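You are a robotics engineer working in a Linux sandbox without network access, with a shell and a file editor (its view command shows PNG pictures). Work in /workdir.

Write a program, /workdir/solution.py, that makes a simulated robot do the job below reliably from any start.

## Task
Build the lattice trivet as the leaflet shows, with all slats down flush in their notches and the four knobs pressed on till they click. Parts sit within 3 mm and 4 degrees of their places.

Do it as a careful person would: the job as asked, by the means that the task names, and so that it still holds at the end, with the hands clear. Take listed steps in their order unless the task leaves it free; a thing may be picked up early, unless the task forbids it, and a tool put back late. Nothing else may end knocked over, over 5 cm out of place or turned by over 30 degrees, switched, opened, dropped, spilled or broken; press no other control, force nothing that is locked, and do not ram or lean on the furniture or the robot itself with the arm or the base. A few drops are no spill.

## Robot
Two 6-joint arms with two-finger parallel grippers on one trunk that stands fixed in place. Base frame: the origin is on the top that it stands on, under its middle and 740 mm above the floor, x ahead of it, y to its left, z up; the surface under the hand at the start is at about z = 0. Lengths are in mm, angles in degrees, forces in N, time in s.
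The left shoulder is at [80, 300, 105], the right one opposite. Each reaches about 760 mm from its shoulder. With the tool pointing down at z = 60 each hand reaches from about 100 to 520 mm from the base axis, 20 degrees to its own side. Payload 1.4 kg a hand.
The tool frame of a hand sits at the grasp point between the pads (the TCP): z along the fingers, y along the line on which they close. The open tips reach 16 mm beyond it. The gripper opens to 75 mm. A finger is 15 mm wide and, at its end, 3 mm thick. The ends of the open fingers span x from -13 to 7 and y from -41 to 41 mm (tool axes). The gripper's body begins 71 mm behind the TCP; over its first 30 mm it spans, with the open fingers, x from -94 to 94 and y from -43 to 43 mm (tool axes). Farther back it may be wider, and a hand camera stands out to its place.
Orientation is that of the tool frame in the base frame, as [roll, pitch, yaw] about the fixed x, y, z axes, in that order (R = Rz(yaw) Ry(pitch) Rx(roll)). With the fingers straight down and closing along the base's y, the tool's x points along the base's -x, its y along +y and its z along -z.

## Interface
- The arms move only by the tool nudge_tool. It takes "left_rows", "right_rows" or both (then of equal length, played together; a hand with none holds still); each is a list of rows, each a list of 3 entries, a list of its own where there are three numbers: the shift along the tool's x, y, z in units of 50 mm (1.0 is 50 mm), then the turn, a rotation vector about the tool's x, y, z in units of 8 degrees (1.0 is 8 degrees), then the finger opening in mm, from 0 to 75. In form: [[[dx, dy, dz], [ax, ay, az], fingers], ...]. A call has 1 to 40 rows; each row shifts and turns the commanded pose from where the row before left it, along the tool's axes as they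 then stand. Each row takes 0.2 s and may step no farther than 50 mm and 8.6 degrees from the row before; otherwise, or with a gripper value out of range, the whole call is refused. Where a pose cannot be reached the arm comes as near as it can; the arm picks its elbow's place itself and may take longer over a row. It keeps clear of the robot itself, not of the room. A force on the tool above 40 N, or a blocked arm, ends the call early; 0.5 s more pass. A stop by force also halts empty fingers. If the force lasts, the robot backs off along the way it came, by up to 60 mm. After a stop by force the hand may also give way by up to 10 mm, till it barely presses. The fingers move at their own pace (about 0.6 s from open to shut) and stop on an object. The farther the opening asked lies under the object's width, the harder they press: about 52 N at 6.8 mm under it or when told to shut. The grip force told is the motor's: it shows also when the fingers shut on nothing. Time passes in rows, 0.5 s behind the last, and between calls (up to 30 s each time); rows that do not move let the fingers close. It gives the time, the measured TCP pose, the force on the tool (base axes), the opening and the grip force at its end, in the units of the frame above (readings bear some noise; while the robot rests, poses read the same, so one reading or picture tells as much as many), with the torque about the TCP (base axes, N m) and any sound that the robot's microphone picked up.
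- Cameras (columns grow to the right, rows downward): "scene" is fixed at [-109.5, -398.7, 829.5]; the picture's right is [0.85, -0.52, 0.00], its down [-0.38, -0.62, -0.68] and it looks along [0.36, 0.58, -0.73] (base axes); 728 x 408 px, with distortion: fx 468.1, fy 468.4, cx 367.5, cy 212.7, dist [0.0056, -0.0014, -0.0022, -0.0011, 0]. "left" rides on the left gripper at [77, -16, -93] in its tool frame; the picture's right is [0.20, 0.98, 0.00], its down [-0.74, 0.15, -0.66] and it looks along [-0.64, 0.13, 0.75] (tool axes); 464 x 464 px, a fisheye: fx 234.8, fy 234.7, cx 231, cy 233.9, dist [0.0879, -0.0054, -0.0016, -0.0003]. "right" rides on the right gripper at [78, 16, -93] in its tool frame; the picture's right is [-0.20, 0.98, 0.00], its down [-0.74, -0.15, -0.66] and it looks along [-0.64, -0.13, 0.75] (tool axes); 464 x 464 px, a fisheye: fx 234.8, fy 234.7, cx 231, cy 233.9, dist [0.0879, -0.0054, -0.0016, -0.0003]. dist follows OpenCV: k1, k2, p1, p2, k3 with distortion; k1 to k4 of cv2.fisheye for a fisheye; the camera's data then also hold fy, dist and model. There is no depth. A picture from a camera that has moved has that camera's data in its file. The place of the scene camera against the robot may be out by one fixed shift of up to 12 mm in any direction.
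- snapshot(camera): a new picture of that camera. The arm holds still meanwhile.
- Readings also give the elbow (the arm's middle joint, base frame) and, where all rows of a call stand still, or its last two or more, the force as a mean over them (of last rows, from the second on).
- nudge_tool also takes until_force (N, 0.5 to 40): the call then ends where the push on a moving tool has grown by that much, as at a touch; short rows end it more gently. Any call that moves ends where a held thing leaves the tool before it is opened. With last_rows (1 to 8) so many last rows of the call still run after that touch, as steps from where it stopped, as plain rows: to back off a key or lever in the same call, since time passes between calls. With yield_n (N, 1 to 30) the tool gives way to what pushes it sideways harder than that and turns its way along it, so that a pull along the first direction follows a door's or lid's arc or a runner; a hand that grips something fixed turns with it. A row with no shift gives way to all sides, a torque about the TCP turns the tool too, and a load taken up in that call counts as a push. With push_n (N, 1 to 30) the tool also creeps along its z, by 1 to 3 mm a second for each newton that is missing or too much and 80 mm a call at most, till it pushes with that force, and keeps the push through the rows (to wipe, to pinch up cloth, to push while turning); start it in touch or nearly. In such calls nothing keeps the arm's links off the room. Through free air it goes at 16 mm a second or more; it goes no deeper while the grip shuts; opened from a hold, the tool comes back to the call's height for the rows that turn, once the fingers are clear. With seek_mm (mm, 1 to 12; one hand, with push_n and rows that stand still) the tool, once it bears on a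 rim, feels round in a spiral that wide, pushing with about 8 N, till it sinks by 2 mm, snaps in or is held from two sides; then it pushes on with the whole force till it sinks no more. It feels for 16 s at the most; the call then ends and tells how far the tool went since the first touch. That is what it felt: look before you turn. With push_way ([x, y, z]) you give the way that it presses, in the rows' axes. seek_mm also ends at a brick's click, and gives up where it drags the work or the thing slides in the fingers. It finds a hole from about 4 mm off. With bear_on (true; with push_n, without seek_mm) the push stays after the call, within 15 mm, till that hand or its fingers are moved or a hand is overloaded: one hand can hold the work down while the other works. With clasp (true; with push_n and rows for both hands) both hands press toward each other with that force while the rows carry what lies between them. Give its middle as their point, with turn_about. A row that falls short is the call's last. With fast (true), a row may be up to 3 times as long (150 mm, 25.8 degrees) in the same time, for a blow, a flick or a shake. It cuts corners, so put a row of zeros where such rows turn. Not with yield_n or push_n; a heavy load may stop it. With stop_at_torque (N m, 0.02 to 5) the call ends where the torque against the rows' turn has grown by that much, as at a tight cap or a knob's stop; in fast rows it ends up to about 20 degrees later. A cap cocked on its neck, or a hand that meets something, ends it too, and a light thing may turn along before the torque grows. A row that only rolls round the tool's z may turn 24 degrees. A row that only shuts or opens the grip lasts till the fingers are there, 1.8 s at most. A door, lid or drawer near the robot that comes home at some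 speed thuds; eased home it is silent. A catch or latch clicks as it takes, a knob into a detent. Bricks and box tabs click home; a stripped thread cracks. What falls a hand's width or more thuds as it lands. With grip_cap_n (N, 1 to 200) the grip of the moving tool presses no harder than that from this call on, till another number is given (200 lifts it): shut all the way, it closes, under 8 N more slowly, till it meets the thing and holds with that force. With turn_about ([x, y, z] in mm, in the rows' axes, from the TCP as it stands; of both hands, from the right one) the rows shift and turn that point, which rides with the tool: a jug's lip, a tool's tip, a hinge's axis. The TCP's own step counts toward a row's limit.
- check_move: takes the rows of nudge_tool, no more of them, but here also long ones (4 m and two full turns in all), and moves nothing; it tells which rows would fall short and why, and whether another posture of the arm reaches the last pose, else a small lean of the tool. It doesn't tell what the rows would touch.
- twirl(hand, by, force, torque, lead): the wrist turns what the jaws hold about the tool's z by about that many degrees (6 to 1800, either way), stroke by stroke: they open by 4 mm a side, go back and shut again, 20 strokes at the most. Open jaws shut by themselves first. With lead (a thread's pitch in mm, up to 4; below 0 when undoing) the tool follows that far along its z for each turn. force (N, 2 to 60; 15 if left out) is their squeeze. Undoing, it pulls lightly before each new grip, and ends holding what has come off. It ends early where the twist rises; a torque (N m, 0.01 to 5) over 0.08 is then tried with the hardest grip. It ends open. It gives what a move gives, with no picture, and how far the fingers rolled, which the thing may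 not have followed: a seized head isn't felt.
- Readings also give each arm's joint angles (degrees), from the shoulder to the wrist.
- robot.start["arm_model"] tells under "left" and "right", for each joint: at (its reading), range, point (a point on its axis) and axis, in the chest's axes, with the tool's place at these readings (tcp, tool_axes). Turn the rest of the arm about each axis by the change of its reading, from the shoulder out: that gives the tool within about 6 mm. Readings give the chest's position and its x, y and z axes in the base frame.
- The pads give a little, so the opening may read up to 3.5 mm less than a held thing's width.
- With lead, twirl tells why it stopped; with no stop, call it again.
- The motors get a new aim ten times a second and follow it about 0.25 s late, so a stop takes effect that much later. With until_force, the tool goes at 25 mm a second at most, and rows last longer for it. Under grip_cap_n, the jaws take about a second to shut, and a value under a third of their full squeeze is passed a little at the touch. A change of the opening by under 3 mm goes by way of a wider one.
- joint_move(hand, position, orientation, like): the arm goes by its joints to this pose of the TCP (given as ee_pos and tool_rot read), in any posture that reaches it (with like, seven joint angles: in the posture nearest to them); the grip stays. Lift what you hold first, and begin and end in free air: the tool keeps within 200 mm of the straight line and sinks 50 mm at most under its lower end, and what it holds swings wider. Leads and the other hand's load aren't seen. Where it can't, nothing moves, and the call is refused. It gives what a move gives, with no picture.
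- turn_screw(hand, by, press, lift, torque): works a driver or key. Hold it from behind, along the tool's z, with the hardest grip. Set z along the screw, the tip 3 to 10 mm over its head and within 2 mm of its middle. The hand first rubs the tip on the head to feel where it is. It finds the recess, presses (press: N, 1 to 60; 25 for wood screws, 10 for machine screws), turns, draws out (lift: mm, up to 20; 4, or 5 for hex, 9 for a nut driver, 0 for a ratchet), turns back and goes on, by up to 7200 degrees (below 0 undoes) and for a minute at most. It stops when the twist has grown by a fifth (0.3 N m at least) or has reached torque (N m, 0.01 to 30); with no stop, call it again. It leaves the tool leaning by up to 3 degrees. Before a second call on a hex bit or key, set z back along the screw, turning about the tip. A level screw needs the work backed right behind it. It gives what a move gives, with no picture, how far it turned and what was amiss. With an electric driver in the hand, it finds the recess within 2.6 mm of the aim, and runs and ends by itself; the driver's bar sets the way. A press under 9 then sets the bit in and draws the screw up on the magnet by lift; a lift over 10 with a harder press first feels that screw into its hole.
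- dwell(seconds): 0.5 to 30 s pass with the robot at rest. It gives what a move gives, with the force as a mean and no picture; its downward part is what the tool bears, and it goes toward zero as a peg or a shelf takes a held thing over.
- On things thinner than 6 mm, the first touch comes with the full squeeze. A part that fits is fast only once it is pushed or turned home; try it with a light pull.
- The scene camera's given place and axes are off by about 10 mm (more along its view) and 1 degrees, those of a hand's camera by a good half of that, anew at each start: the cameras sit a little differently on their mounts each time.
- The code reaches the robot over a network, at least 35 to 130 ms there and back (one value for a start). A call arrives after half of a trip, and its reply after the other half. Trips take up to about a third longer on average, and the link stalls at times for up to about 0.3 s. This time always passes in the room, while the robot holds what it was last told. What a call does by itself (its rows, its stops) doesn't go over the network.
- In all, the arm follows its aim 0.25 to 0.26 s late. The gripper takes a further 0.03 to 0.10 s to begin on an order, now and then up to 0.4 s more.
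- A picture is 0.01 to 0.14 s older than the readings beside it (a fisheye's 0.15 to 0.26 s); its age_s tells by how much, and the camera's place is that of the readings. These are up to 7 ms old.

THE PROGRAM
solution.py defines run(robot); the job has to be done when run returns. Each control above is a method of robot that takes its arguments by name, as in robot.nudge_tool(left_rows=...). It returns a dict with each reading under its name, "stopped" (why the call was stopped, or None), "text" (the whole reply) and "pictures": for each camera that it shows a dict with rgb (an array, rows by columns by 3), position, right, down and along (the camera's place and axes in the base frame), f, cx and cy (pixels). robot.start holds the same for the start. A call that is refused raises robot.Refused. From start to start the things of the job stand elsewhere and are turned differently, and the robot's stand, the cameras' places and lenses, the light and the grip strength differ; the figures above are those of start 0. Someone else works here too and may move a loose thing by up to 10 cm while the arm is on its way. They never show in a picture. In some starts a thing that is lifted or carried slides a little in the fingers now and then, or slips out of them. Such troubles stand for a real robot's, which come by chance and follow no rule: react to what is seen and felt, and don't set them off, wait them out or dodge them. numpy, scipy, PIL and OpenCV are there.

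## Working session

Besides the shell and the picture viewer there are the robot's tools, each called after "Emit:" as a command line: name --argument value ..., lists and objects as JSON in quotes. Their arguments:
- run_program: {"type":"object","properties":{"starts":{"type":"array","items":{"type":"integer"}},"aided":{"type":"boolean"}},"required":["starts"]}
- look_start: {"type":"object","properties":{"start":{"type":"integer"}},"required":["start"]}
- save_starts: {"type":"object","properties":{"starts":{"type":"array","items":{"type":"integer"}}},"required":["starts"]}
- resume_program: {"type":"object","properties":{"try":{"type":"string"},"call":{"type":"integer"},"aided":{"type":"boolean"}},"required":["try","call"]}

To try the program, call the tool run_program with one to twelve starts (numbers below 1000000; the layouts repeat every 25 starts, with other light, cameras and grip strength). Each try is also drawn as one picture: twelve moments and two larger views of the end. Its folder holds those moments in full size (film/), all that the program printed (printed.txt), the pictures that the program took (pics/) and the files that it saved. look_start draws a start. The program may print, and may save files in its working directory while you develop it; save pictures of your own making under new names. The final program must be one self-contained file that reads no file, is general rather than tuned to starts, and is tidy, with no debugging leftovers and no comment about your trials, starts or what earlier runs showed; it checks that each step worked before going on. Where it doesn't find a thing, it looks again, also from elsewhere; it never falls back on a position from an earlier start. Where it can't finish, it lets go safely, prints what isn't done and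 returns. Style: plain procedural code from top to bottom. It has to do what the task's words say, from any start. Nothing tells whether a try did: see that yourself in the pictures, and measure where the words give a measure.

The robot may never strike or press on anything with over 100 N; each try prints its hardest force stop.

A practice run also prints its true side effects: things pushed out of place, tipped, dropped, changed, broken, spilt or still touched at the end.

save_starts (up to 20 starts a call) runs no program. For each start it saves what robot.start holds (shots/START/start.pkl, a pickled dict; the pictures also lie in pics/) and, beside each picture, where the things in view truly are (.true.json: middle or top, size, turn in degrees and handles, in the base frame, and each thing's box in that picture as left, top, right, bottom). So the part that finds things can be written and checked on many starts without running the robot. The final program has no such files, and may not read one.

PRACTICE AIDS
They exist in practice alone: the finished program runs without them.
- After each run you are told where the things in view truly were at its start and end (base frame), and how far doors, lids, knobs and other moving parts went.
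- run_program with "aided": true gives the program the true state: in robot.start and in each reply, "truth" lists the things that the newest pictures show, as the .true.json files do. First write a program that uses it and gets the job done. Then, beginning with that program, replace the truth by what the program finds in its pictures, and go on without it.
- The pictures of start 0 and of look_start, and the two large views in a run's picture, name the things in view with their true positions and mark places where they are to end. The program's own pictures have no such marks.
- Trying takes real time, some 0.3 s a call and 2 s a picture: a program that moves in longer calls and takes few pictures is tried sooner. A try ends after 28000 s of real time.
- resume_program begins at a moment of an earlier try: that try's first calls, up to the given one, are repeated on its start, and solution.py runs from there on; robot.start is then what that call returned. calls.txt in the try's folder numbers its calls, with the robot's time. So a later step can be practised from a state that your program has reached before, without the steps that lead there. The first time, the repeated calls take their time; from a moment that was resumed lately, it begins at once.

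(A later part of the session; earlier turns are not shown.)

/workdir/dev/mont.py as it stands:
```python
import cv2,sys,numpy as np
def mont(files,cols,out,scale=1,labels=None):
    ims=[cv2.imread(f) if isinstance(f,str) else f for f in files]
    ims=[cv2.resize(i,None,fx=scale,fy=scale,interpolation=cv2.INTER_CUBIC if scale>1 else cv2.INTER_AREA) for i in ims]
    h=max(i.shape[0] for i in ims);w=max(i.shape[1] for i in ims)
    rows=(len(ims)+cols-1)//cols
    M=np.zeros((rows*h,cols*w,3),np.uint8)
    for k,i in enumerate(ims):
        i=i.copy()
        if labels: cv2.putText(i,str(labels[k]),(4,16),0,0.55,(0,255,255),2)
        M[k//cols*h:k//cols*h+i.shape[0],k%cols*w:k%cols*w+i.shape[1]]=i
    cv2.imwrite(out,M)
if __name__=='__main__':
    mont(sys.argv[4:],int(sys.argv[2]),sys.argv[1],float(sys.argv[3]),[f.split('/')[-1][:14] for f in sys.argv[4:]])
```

View /workdir/dev/a.png

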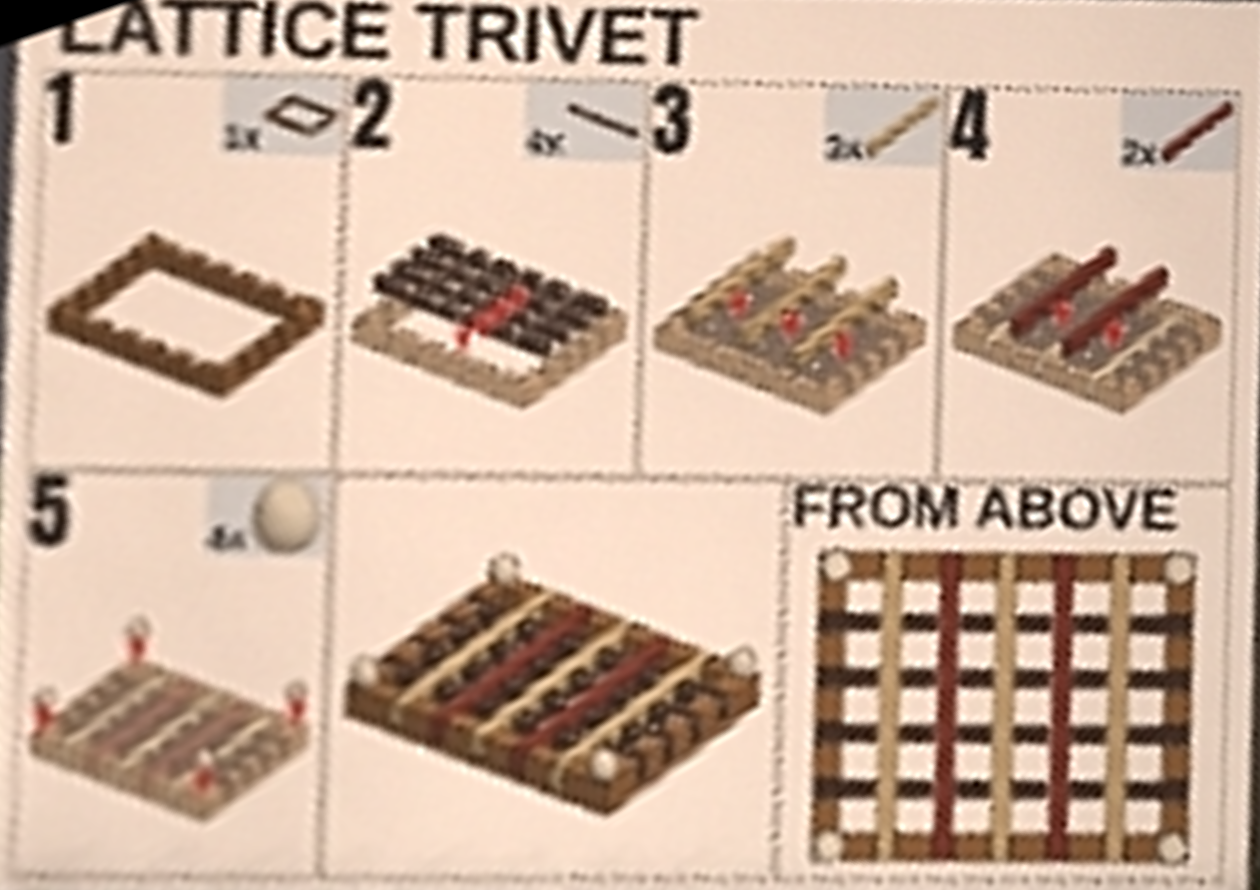

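```bash
cd /workdir; cat > dev/base0.py <<'E'
import numpy as np, pickle, time, os
from scipy.spatial.transform import Rotation as Rot
np.set_printoptions(precision=2, suppress=True, linewidth=200)
LOG=[]
def rpy(r): return Rot.from_euler('xyz',r,degrees=True).as_matrix()
def pose(r,h='left'): return np.array(r[h+'_ee_pos'],float), rpy(r[h+'_tool_rot'])
def down(yaw,pitch=0): return Rot.from_euler('z',yaw,degrees=True).as_matrix()@np.diag([-1.,1,-1])@Rot.from_euler('y',pitch,degrees=True).as_matrix()
def rows_to(p0,R0,p1,R1,g,step=40,astep=8,nmin=1):
    rv=Rot.from_matrix(R0.T@R1).as_rotvec()
    n=max(nmin,int(np.ceil(np.linalg.norm(p1-p0)/step)),int(np.ceil(np.degrees(np.linalg.norm(rv))/astep)))
    rows=[];R=R0
    for i in range(n):
        rows.append([list(map(float,R.T@(p1-p0)/n/50)),list(map(float,np.degrees(rv)/n/8)),float(g)])
        R=R@Rot.from_rotvec(rv/n).as_matrix()
    return rows
def keep(tag,r):
    LOG.append((tag,r)); return r
def show(tag,r,h='left'):
    print(tag,r['clock'],r[h+'_ee_pos'],r[h+'_tool_rot'],'F',r[h+'_contact_force'],r[h+'_ft_torque'],'g',r[h+'_grip_width'],r[h+'_finger_force'],'J',r[h+'_joint angles'],r['stopped'],list(r.get('pictures',{})))
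def save(): pickle.dump(LOG,open('log.pkl','wb'))
E
cat dev/base0.py > solution.py; cat >> solution.py <<'E'
def run(robot):
    r=robot.start; print(r['truth']); print(os.getcwd(), dir(robot))
    p,R=pose(r)
    for k,(t,yaw,pitch) in enumerate([([330,260,160],0,0),([300,233,120],-5,0),([300,233,60],-5,0),([300,233,120],-5,-25),([246,233,120],-90,0),([246,233,60],-90,0),([246,180,70],-90,0),([246,300,70],80,0),([330,330,60],0,0),([330,0,80],-30,0),([300,20,60],-60,0),([400,460,60],0,0),([260,500,60],0,0),([260,500,60],85,0)]):
        p,R=pose(r)
        t0=time.time()
        r=robot.nudge_tool(left_rows=rows_to(p,R,np.array(t,float),down(yaw,pitch),75))
        show('to %s %s %s'%(t,yaw,pitch),r); keep('m',r)
        if k==0: print(r['text']); print(r.keys())
        s=robot.snapshot(camera='left'); keep('s',s)
        if k==0: print(s['text']); print(s.keys()); print(s.get('truth'))
        print(time.time()-t0)
    save()
E
```

```text
(no output)
```

Emit:
run_program --starts '[0]' --aided true

```text
start 0: the program ran to its end; ended at 32 s after 28 calls; force stops 0; side effects: none; picture: runs/004_start0/film.png
truly, at the start (base frame, mm): trivet frame middle [246.0, 233.0, 18.0], turned -95.0 degrees; long slat middle [111.0, 503.0, 10.0], turned -90.0 degrees; long slat middle [175.0, 542.0, 10.0], turned -104.0 degrees; long slat middle [259.0, 546.0, 10.0], turned -80.0 degrees; long slat middle [313.0, 512.0, 10.0], turned -90.0 degrees; short slat middle [238.0, -76.0, 10.0], turned -3.0 degrees; short slat middle [272.0, 66.0, 10.0], turned 6.0 degrees; short slat middle [272.0, 12.0, 10.0], turned -1.0 degrees; short slat middle [272.0, -138.0, 10.0], turned -4.0 degrees; short slat middle [258.0, -28.0, 10.0], turned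 -5.0 degrees; corner knob middle [435.0, 531.0, 11.0], turned 125.0 degrees; corner knob middle [434.0, 429.0, 11.0], turned 57.0 degrees; corner knob middle [359.0, 482.0, 11.0], turned 67.0 degrees; corner knob middle [349.0, 429.0, 11.0], turned 111.0 degrees; tall glass middle [618.0, -279.0, 75.0], turned -70.0 degrees; leaflet middle [548.0, 110.0, 133.0], turned -80.0 degrees
truly, at the end (base frame, mm): trivet frame middle [246.0, 233.0, 18.0], turned -95.0 degrees; long slat middle [111.0, 503.0, 10.0], turned -90.0 degrees; long slat middle [175.0, 542.0, 10.0], turned -104.0 degrees; long slat middle [259.0, 546.0, 10.0], turned -80.0 degrees; long slat middle [313.0, 512.0, 10.0], turned -90.0 degrees; short slat middle [238.0, -76.0, 10.0], turned -3.0 degrees; short slat middle [272.0, 66.0, 10.0], turned 6.0 degrees; short slat middle [272.0, 12.0, 10.0], turned -1.0 degrees; short slat middle [272.0, -138.0, 10.0], turned -4.0 degrees; short slat middle [258.0, -28.0, 10.0], turned -5.0 degrees; corner knob middle [435.0, 531.0, 11.0], turned 125.0 degrees; corner knob middle [434.0, 429.0, 11.0], turned 57.0 degrees; corner knob middle [359.0, 482.0, 11.0], turned 67.0 degrees; corner knob middle [349.0, 429.0, 11.0], turned 111.0 degrees; tall glass middle [618.0, -279.0, 75.0], turned -70.0 degrees; masking tape middle [620.0, 740.0, 13.0], turned -120.0 degrees
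 233, 120] -5 0 2.7 [290.5, 233.4, 121.5] [179.8, -2.3, 175.5] F [4.5, 0.0, 1.4] [-0.02, 0.07, -0.04] g 75.0 0.1 J [14.2, 4.4, 0.0, 101.2, 76.6, 89.8, 9.7] None []
2.313464403152466
to [300, 233, 60] -5 0 3.9 [297.0, 231.8, 68.8] [179.9, 0.3, 175.8] F [-0.6, -0.4, 1.0] [-0.04, 0.15, 0.02] g 75.0 0.1 J [14.3, 5.1, 0.0, 112.1, 62.5, 90.1, 10.2] None []
2.2477288246154785
to [300, 233, 120] -5 -25 5.5 [304.6, 231.7, 112.4] [-179.9, 24.9, 174.6] F [2.4, -0.7, 2.4] [-0.02, 0.06, -0.03] g 75.0 0.0 J [16.9, -17.2, 0.0, 122.8, 50.0, 94.7, 10.5] None []
2.8042068481445312
to [246, 233, 120] -90 0 8.5 [245.6, 232.8, 112.3] [178.4, 0.7, 92.9] F [-2.7, 2.7, -2.5] [-0.05, -0.02, 0.02] g 75.0 0.0 J [30.8, -13.4, 0.0, 119.2, 72.5, 90.3, -56.3] None []
3.0694313049316406
to [246, 233, 60] -90 0 9.7 [242.8, 235.1, 71.1] [-179.1, -1.0, 88.7] F [0.9, 1.5, 1.4] [0.03, 0.03, 0.02] g 75.0 0.0 J [31.3, -10.7, 0.0, 126.8, 65.2, 90.4, -60.0] None []
2.1377792358398438
to [246, 180, 70] -90 0 10.9 [245.6, 185.0, 62.0] [-179.9, -0.6, 86.9] F [-1.4, 3.4, -1.6] [0.03, 0.04, -0.04] g 75.0 0.1 J [41.2, -4.1, 0.0, 123.2, 61.4, 90.4, -51.9] None []
2.289841651916504
to [246, 300, 70] 80 0 16.1 [251.6, 294.4, 71.1] [-178.4, 0.6, -101.2] F [3.3, 0.2, 1.3] [0.01, -0.03, 0.0] g 75.0 0.1 J [-10.6, -15.7, 0.0, 130.3, 63.7, 90.0, 68.1] None []
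4.463923215866089
to [330, 330, 60] 0 0 18.9 [316.7, 332.9, 57.8] [-179.4, -1.4, -173.9] F [-4.6, -0.6, -0.9] [0.0, 0.07, 0.0] g 75.0 0.0 J [-7.4, 10.0, 0.0, 109.4, 62.0, 89.4, -1.3] None []
2.957169532775879
to [330, 0, 80] -30 0 21.7 [318.5, -1.9, 84.7] [-179.1, 1.7, 146.5] F [-5.4, 6.6, -2.7] [-0.04, -0.04, -0.05] g 75.0 0.0 J [47.7, 37.3, 0.0, 64.0, 76.8, 89.5, 14.2] None []
3.6115012168884277
to [300, 20, 60] -60 0 23.3 [297.0, 21.9, 52.0] [-179.7, -3.3, 122.8] F [4.5, -5.3, 1.3] [-0.02, 0.04, -0.02] g 75.0 0.3 J [50.4, 35.3, 0.0, 75.6, 72.4, 90.0, -6.8] None []
2.4039688110351562
to [400, 460, 60] 0 0 26.5 [424.0, 457.6, 64.9] [179.7, 3.1, 177.6] F [-5.0, -1.8, -1.5] [-0.02, -0.01, 0.06] g 75.0 0.0 J [-21.3, 35.2, 0.0, 71.6, 70.2, 89.0, -23.7] None []
3.6642091274261475
to [260, 500, 60] 0 0 28.3 [259.1, 493.7, 57.5] [-177.4, -2.3, -178.9] F [2.5, 1.9, 1.0] [-0.11, -0.05, 0.05] g 75.0 0.1 J [-39.1, 13.6, 0.0, 105.3, 64.5, 89.3, -37.9] None []
3.087895393371582
to [260, 500, 60] 85 0 31.3 [259.4, 503.8, 58.8] [-179.4, -0.1, -99.5] F [3.6, 3.7, 0.7] [-0.04, 0.04, -0.05] g 75.0 0.1 J [-50.4, 12.5, 0.0, 105.9, 61.3, 89.5, 30.2] None []
3.454716205596924
```

```bash
cd /workdir; ls runs/004_start0 runs/004_start0/*/ | head -80; head -c 6000 runs/004_start0/printed.txt | cut -c1-1500; head -5 runs/004_start0/calls.txt | cut -c1-300
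```

```text
runs/004_start0:
calls.txt
film
film.png
log.pkl
pics
printed.txt
solution.py

runs/004_start0/film/:
00_0s.png
01_6s.png
02_6s.png
03_11s.png
04_11s.png
05_16s.png
06_16s.png
07_22s.png
08_22s.png
09_28s.png
10_28s.png
11_32s.png

runs/004_start0/pics/:
000_left.json
000_left.png
000_right.json
000_right.png
000_scene.json
000_scene.png
002_left.json
002_left.png
004_left.json
004_left.png
006_left.json
006_left.png
009_left.json
009_left.png
011_left.json
011_left.png
013_left.json
013_left.png
016_left.json
016_left.png
019_left.json
019_left.png
021_left.json
021_left.png
024_left.json
024_left.png
026_left.json
026_left.png
028_left.json
028_left.png
031_left.json
031_left.png
033_left.json
033_left.png
[{'name': 'trivet frame', 'centre': [246.0, 233.0, 18.0], 'size': [250.0, 200.0, 36.0], 'yaw': -95.0, 'tilt': 0, 'foot_top_z': [0.0, 36.0]}, {'name': 'long slat', 'centre': [111.0, 503.0, 10.0], 'size': [250.0, 12.0, 20.0], 'yaw': -90.0, 'tilt': 0, 'foot_top_z': [0.0, 20.0]}, {'name': 'long slat', 'centre': [175.0, 542.0, 10.0], 'size': [250.0, 12.0, 20.0], 'yaw': -104.0, 'tilt': 0, 'foot_top_z': [0.0, 20.0]}, {'name': 'long slat', 'centre': [259.0, 546.0, 10.0], 'size': [250.0, 12.0, 20.0], 'yaw': -80.0, 'tilt': 0, 'foot_top_z': [0.0, 20.0]}, {'name': 'long slat', 'centre': [313.0, 512.0, 10.0], 'size': [250.0, 12.0, 20.0], 'yaw': -90.0, 'tilt': 0, 'foot_top_z': [0.0, 20.0]}, {'name': 'short slat', 'centre': [238.0, -76.0, 10.0], 'size': [200.0, 12.0, 20.0], 'yaw': -3.0, 'tilt': 0, 'foot_top_z': [0.0, 20.0]}, {'name': 'short slat', 'centre': [272.0, 66.0, 10.0], 'size': [200.0, 12.0, 20.0], 'yaw': 6.0, 'tilt': 0, 'foot_top_z': [0.0, 20.0]}, {'name': 'short slat', 'centre': [272.0, 12.0, 10.0], 'size': [200.0, 12.0, 20.0], 'yaw': -1.0, 'tilt': 0, 'foot_top_z':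 [0.0, 20.0]}, {'name': 'short slat', 'centre': [272.0, -138.0, 10.0], 'size': [200.0, 12.0, 20.0], 'yaw': -4.0, 'tilt': 0, 'foot_top_z': [0.0, 20.0]}, {'name': 'short slat', 'centre': [258.0, -28.0, 10.0], 'size': [200.0, 12.0, 20.0], 'yaw': -5.0, 'tilt': 0, 'foot_top_z': [0.0, 20.0]}, {'name': 'corner knob', 'centre': [435.0, 531.0, 11.0], 'size': [22.0, 21.0, 22.0], 'yaw': 125.0, 'tilt': 0, 'foot_top_z': [0.0, 22.0]},
/workdir/runs/004_start0 ['Refused', '__class__', '__delattr__', '__dict__', '__dir__', '__doc__', '__eq__', '__firstlineno__', '__format__', '__ge__', '__getattr__', '__getattribute__', '__getstate__', '__gt__', '__hash__', '__init__', '__init_subclass__', '__le__', '__lt__', '__module__', '__ne__', '__new__', '__reduce__', '__reduce_ex__', '__repr__', '__setattr__', '__sizeof__', '__static_attributes__', '__str__', '__subclasshook__', '__weakref__', '_answer', '_n', 'start']
to [330, 260, 160] 0 0 1.3 [336.3, 262.4, 159.0] [-179.3, 0.5, 179.0] F [3.4, 0.2, 1.9] [-0.03, -0.09, -0.05] g 75.0 0.0 J [6.5, 11.0, 0.0, 84.7, 83.8, 89.4, 5.6] None []
clock: 1.3
left_ee_pos: [336.3, 262.4, 159.0]
left_tool_rot: [-179.3, 0.5, 179.0]
left_contact_force: [3.4, 0.2, 1.9]
left_ft_torque: [-0.03, -0.09, -0.05]
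left_grip_width: 75.0
left_finger_force: 0.0
left_joint angles: [6.5, 11.0, 0.0, 84.7, 83.8, 89.4, 5.6]
left_elbow: [131.2, 294.8, 363.3]
right_ee_pos: [397.1, -293.6, 125.6]
right_tool_rot: [179.3, -0.6, 179.9]
right_contact_force: [-0.6, -0.2, -0.3]
right_ft_torque: [0.01, 0.02, 0.01]
right_grip_width: 74.9
right_finger_force: 0.0
right_joint angles: [0.6, 25.2, 0.0, 73.7, 81.7, 89.3, 0.7]
right_elbow: [189.3, -298.5, 346.0]
left joints allow a turn about the tool's z of: [130.0, -110.0]
chest position: [0.1, 0.1, 104.9]
chest axes: [[1.0, 0.0, 0.0], [0.0, 1.0, 0.0], [0.0, 0.0, 1.0]]
dict_keys(['stopped', 'text', 'clock', 'left_ee_pos', 'left_tool_rot', 'left_contact_force', 'left_ft_torque', 'left_grip_width', 'left_finger_force', 'left_joint angles', 'left_elbow', 'right_ee_pos', 'right_tool_rot', 'right_contact_force', 'right_ft_torque', 'right_grip_width', 'right_finger_force', 'right_joint angles', 'right_elbow', "left joints allow a turn about the tool's z of", 'chest position', 'chest axes', 'truth', 'pictures'])
taken
dict_keys(['stopped', 'text', 'taken', 'truth', 'pictures'])
[{'name': 'trivet frame', 'centre': [246.0, 233.0, 18.0], 'size': [250.0, 200.0, 36.0], 'yaw': -95.0, 'tilt': 0, 'foot_top_z': [0.0, 36.0]}, {'name': 'long slat', 'centre': [111.0, 503.0, 10.0], 'size': [250.0, 12.0, 20.0], 'yaw': -90.0, 'tilt': 0, 'foot_top_z': [0.0, 20.0]}, {'name': 'long slat', 'centre': [175.0, 542.0, 10.0], 'size': [250.0, 12.0, 20.0], 'yaw': -104.0, 'tilt': 0, 'foot_top_z': [0.0, 20.0]}, {'name': 'long slat', 'centre': [259.0, 546.0, 10.0], 'size': [250.0, 12.0, 20.0], 'yaw': -80.0, 'tilt': 0, 'foot_top_z': [0.0, 20.0]}, {'name': 'long slat', 'centre': [313.0, 512.0, 10.0], 'size': [250.0, 12.0, 20.0], 'yaw': -90.0, 'tilt': 0, 'foot_top_z': [0.0, 20.0]}, {'name': 'short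 slat', 'centre': [238.0, -76.0, 10.0], 'size': [200.0, 12.0, 20.0], 'yaw': -3.0, 'tilt': 0, 'foot_top_z': [0.0, 20.0]}, {'name': 'short slat', 'centre': [272.0, 66.0, 10.0], 'size': [200.0, 12.0, 20.0], 'yaw': 6.0, 'tilt': 0, 'foot_top_z': [0.0, 20.0]}, {'name': 'short slat', 'centre': [272.0, 12.0, 10.0], 'size': [200.0, 12.0, 20.0], 'yaw': -1.0, 'tilt': 0, 'foot_top_z': [0.0, 20.0]}, {'name': 'short slat', 'centre': [272.0, -138.0, 10.0], 'size': [200.0, 12.0, 20.0], 'yaw': -4.0, 'tilt': 0, 'foot_top_z': [0.0, 20.0]}, {'name': 'short slat', 'centre': [258.0, -28.0, 10.0], 'size': [200.0, 12.0, 20.0], 'yaw': -5.0, 'tilt': 0, 'foot_top_z': [0.0, 20.0]}, {'name': 'corner knob', 'centre': [435.0, 531.0, 11.0], 'size': [22.0, 21.0, 22.0], 'yaw': 125.0, 'tilt': 0, 'foot_top_z': [0.0, 22.0]},
1 1.3 s nudge_tool
2 1.4 s snapshot
3 2.7 s nudge_tool
4 2.9 s snapshot
5 3.9 s nudge_tool
```

View /workdir/runs/004_start0/film.png

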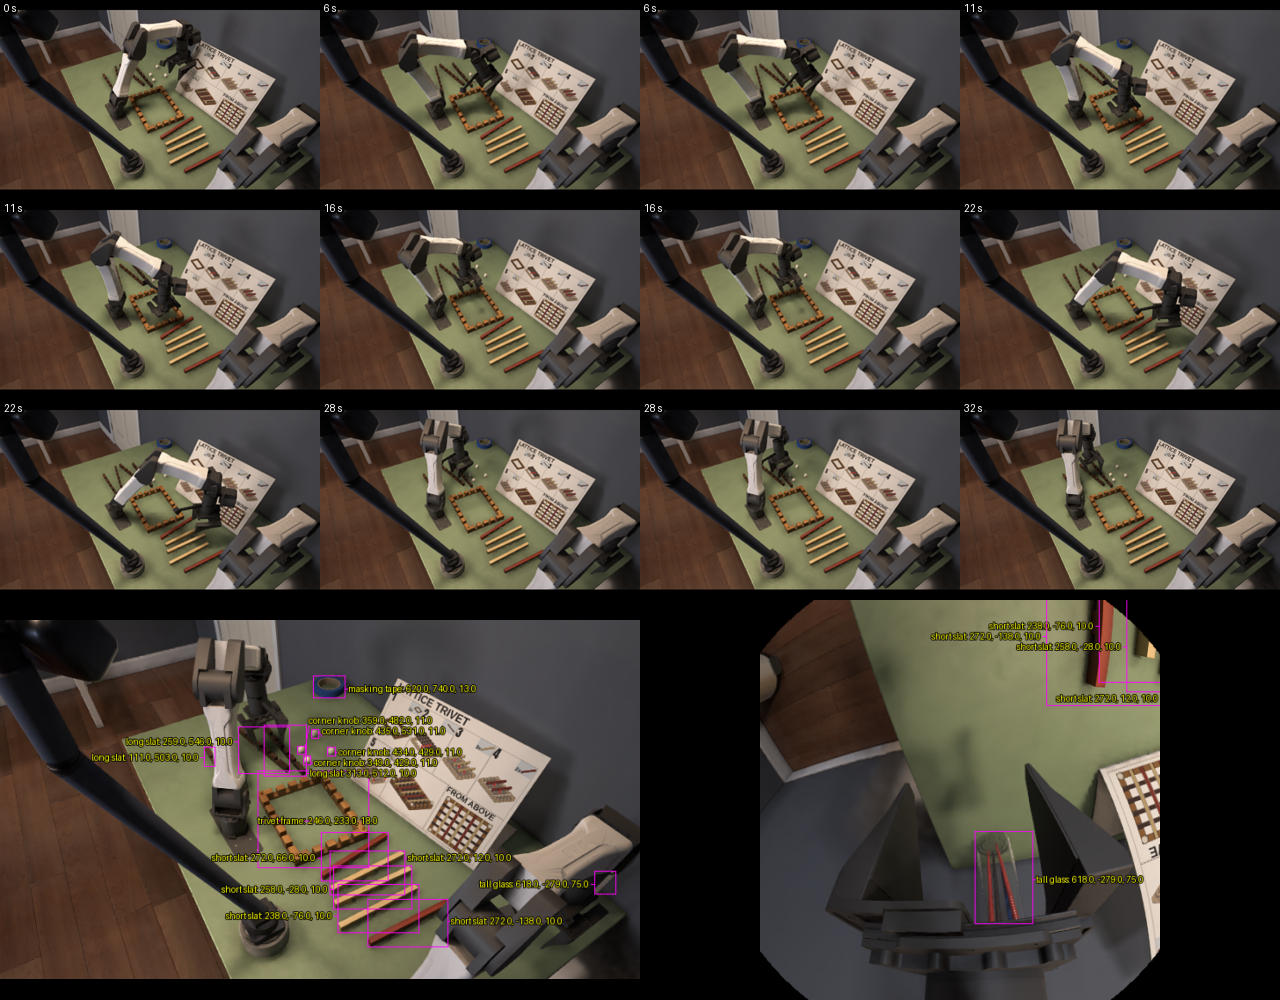

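```bash
cd /workdir; python3 dev/mont.py dev/a.png 4 1 runs/004_start0/pics/0{02,04,06,09,11,13,16,19,21,24,26,28}_left.png; python3 dev/mont.py dev/b.png 2 2 runs/004_start0/pics/0{06,13,28,33}_left.png
```

```text
(no output)
```

View /workdir/dev/a.png

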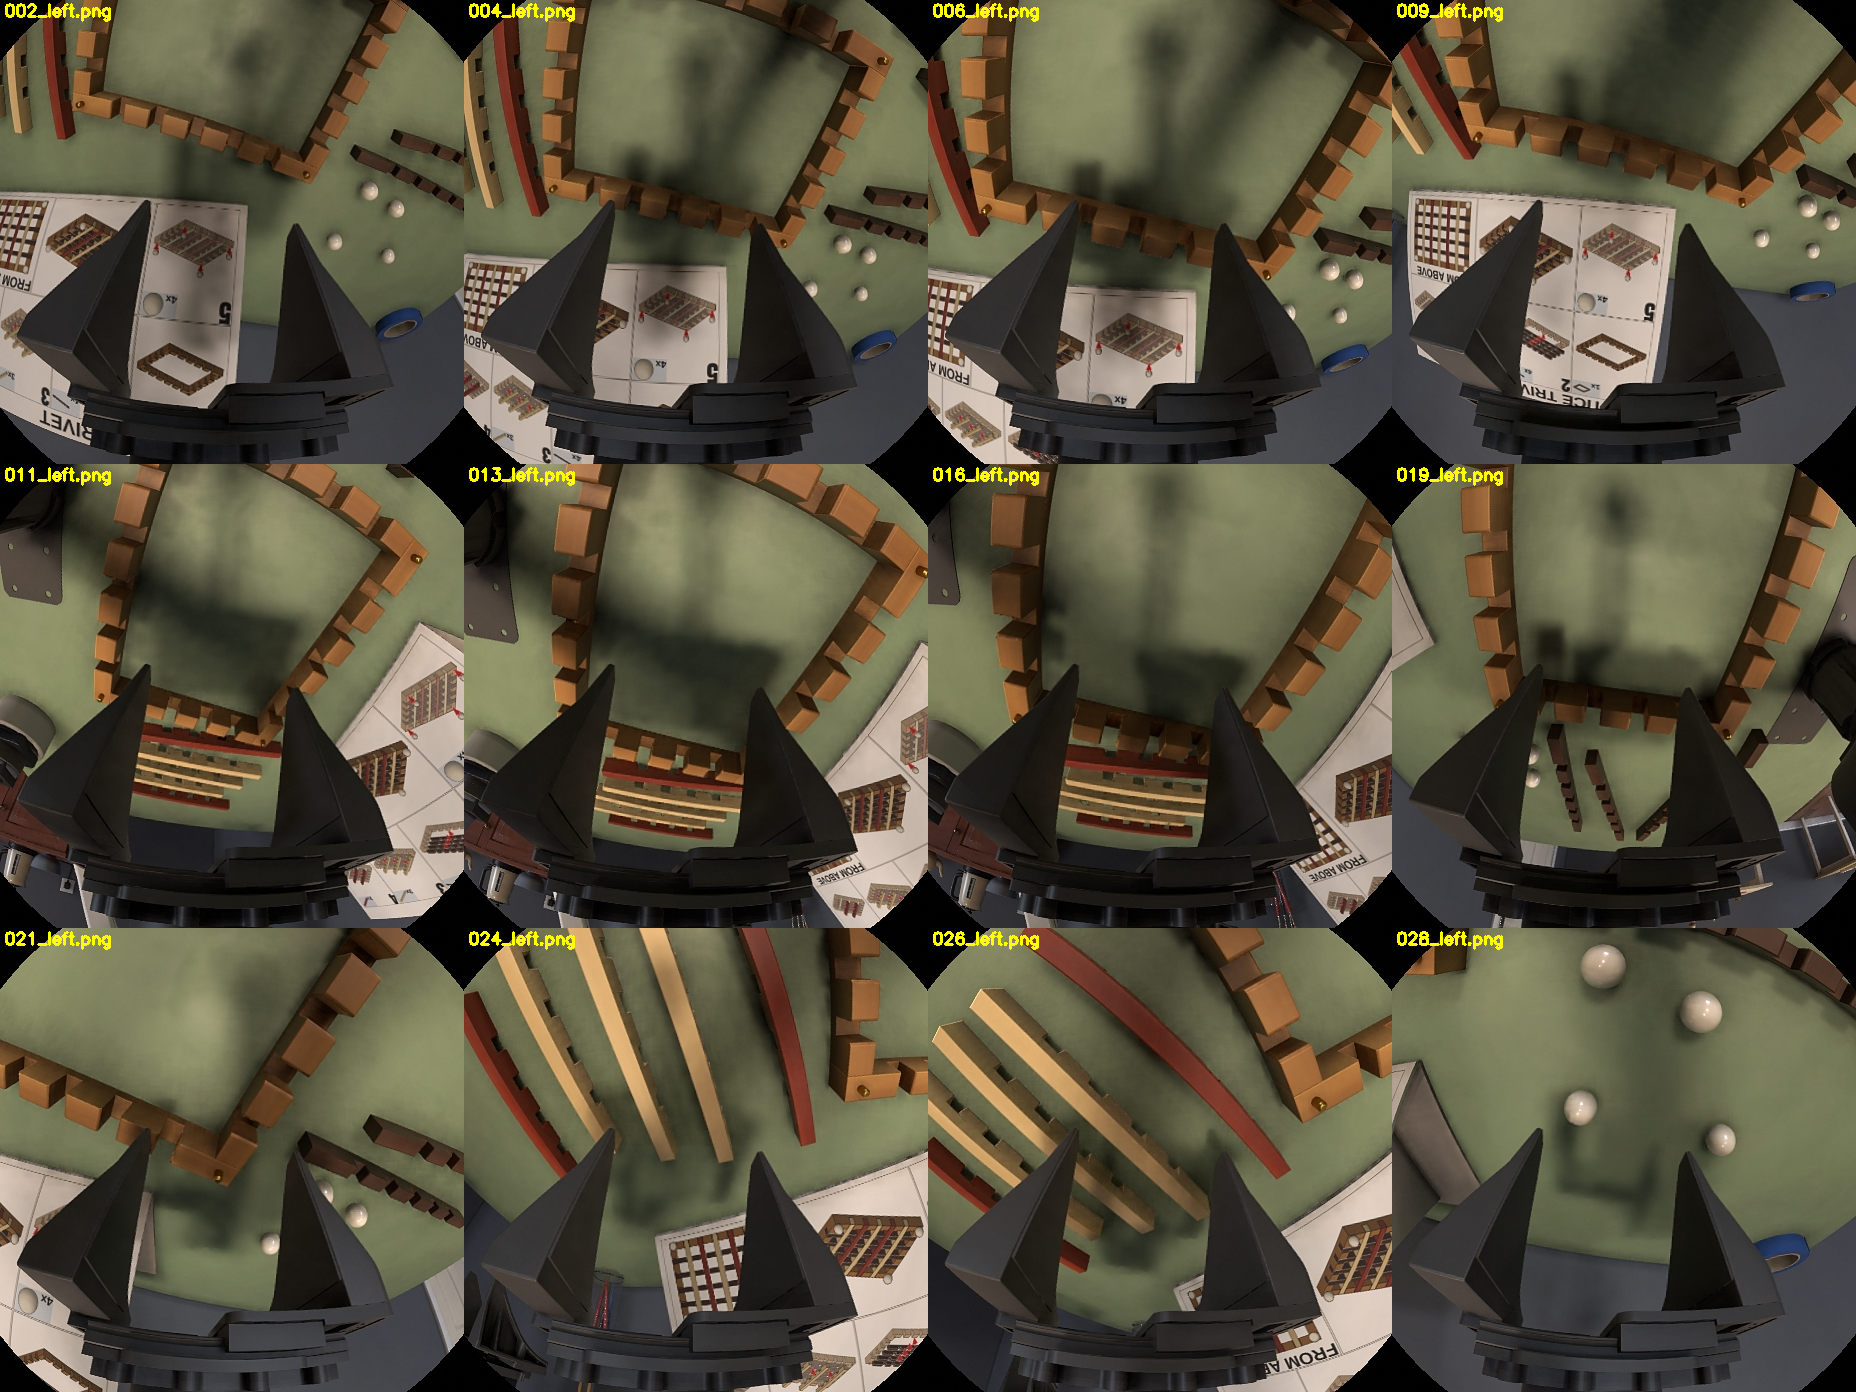

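View /workdir/dev/b.png

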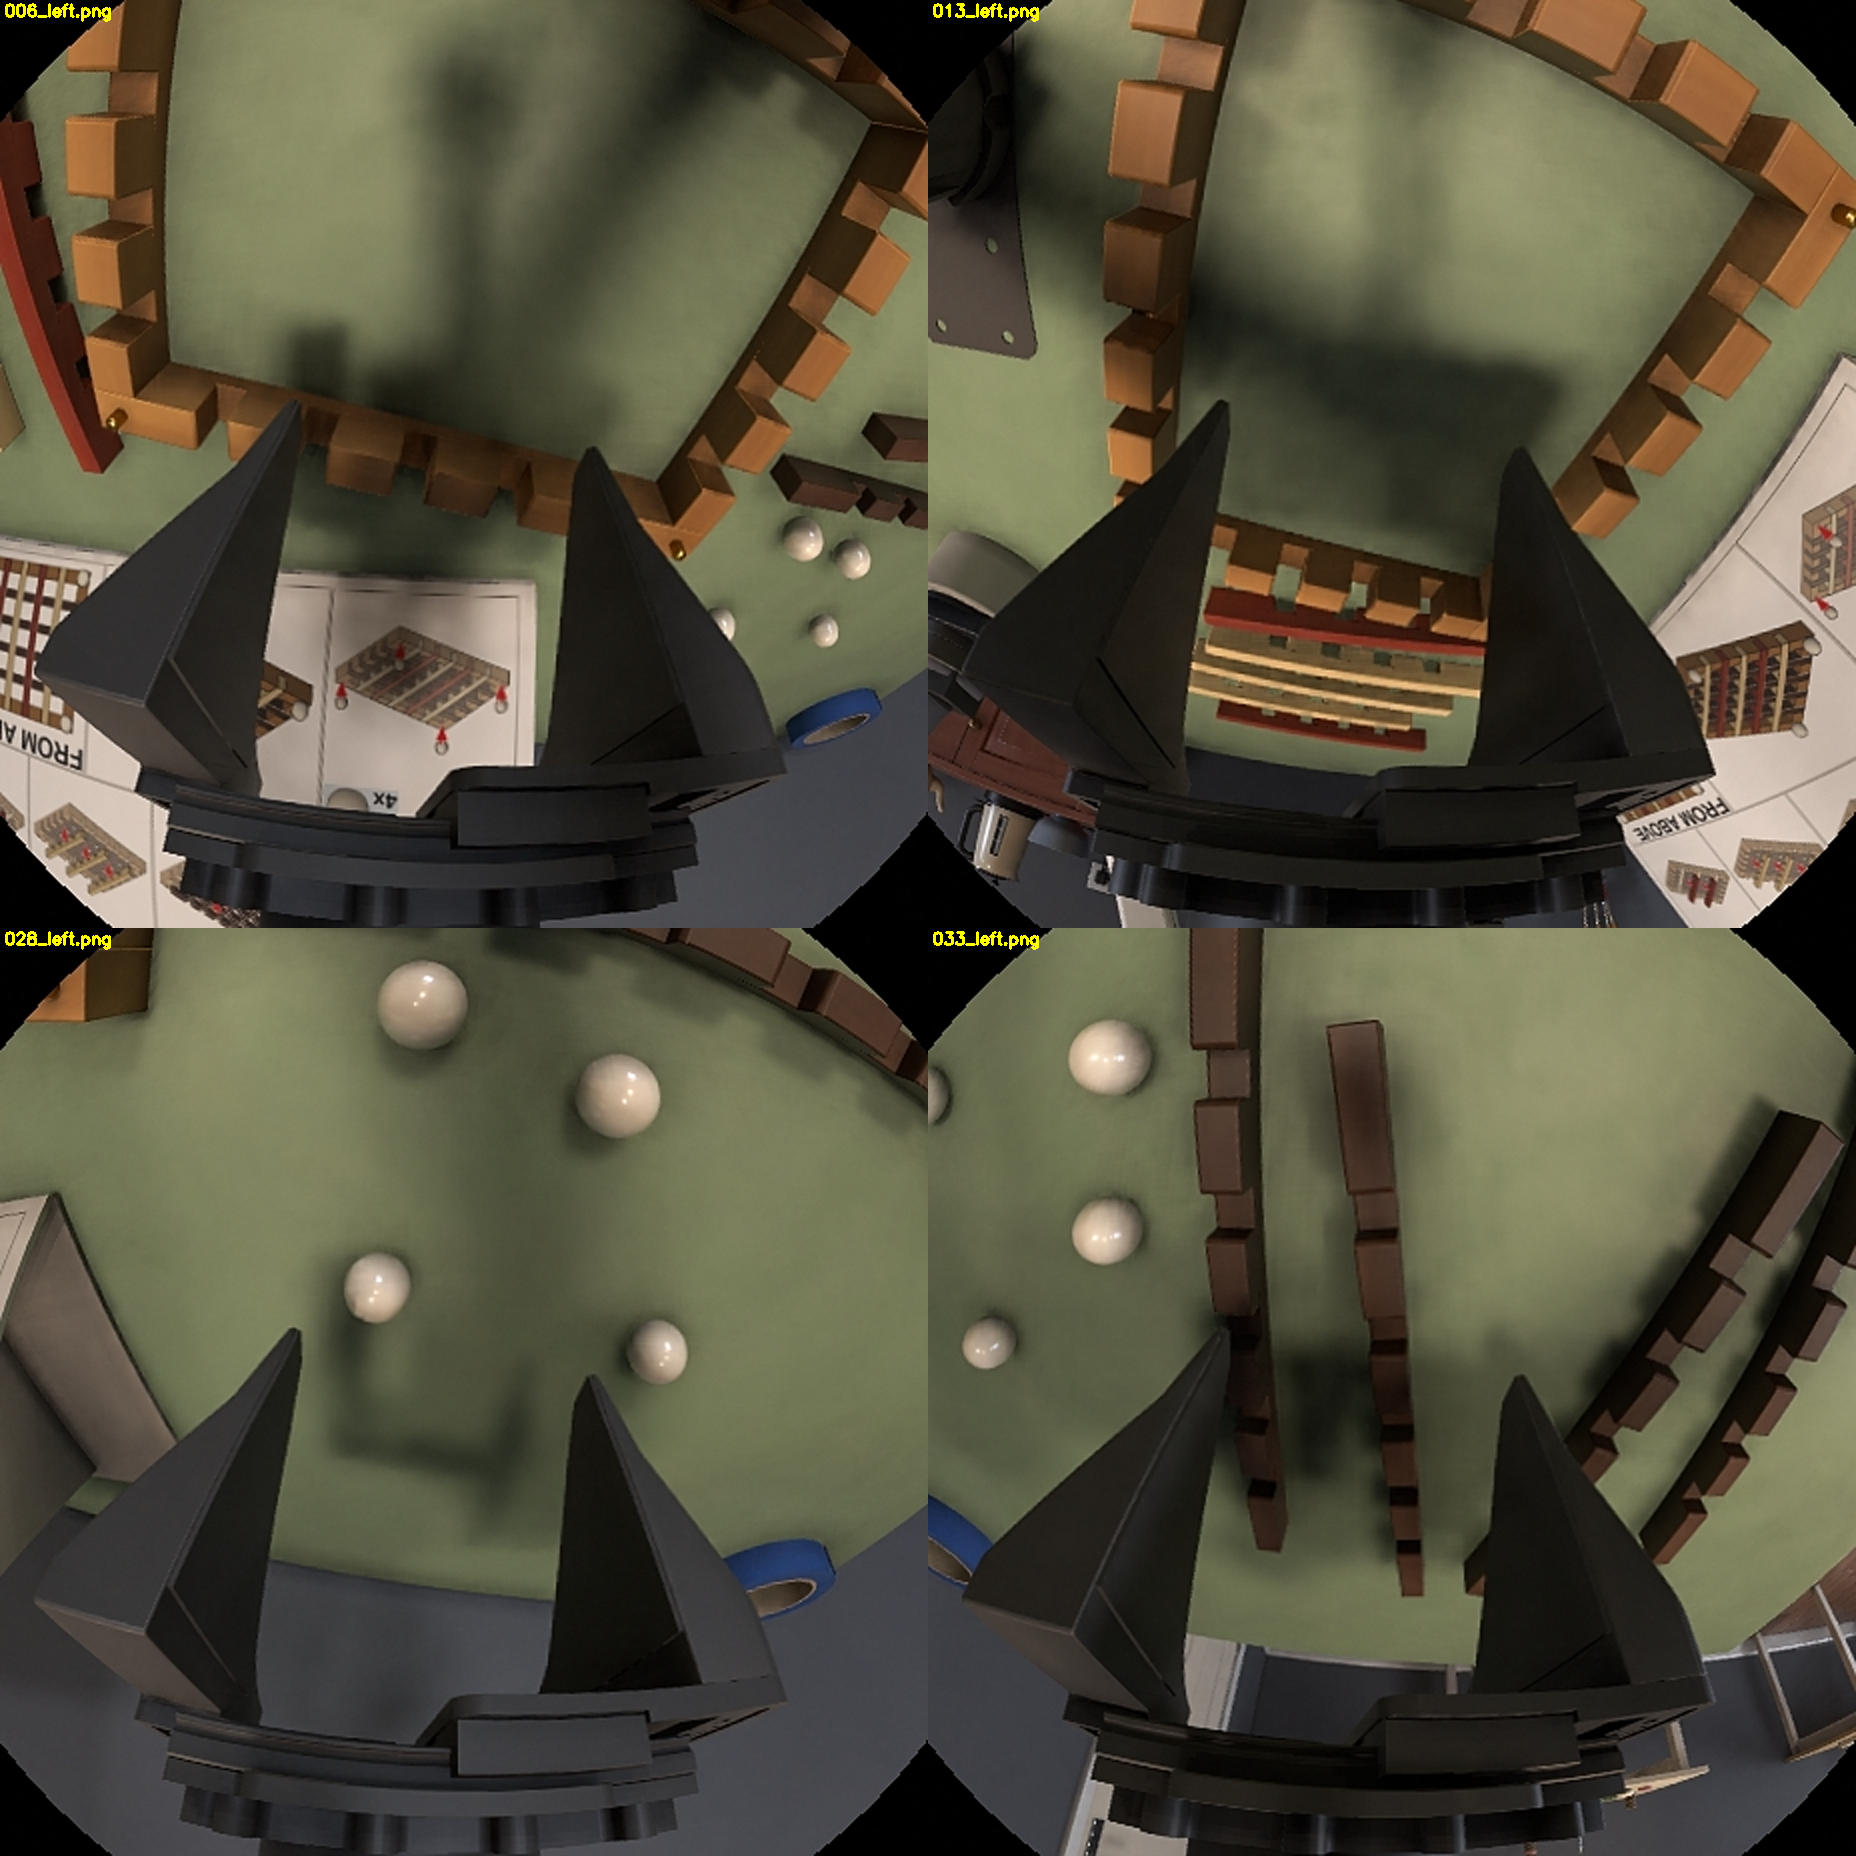

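```bash
cd /workdir; python3 - <<'E'
import cv2,numpy as np
a=cv2.imread('runs/004_start0/pics/026_left.png'); b=cv2.imread('runs/004_start0/pics/013_left.png')
c1=cv2.resize(a[20:200,280:464],None,fx=5,fy=5,interpolation=cv2.INTER_NEAREST)
f=a.astype(np.float32)+4
g=np.log(f[...,1]/f[...,2]); g=np.clip(128+g*250,0,255).astype(np.uint8)
c2=cv2.cvtColor(cv2.resize(g[20:200,280:464],None,fx=5,fy=5,interpolation=cv2.INTER_NEAREST),cv2.COLOR_GRAY2BGR)
cv2.imwrite('dev/a.png',np.hstack([c1,c2]))
print(a[80,340:380].tolist())
E
```

```text
[[65, 110, 164], [64, 109, 163], [65, 108, 163], [66, 109, 164], [65, 109, 163], [65, 109, 164], [65, 109, 165], [64, 109, 164], [66, 110, 165], [65, 109, 163], [67, 111, 164], [65, 108, 162], [64, 107, 161], [64, 107, 160], [61, 105, 157], [63, 106, 158], [62, 106, 158], [63, 107, 159], [65, 108, 160], [63, 106, 159], [64, 107, 161], [63, 107, 160], [62, 106, 159], [62, 106, 160], [61, 104, 158], [60, 104, 158], [58, 103, 156], [59, 103, 153], [51, 92, 133], [62, 98, 123], [74, 107, 115], [77, 109, 109], [80, 112, 110], [80, 110, 109], [82, 113, 112], [81, 112, 111], [82, 113, 111], [83, 115, 114], [84, 116, 114], [84, 116, 114]]
```

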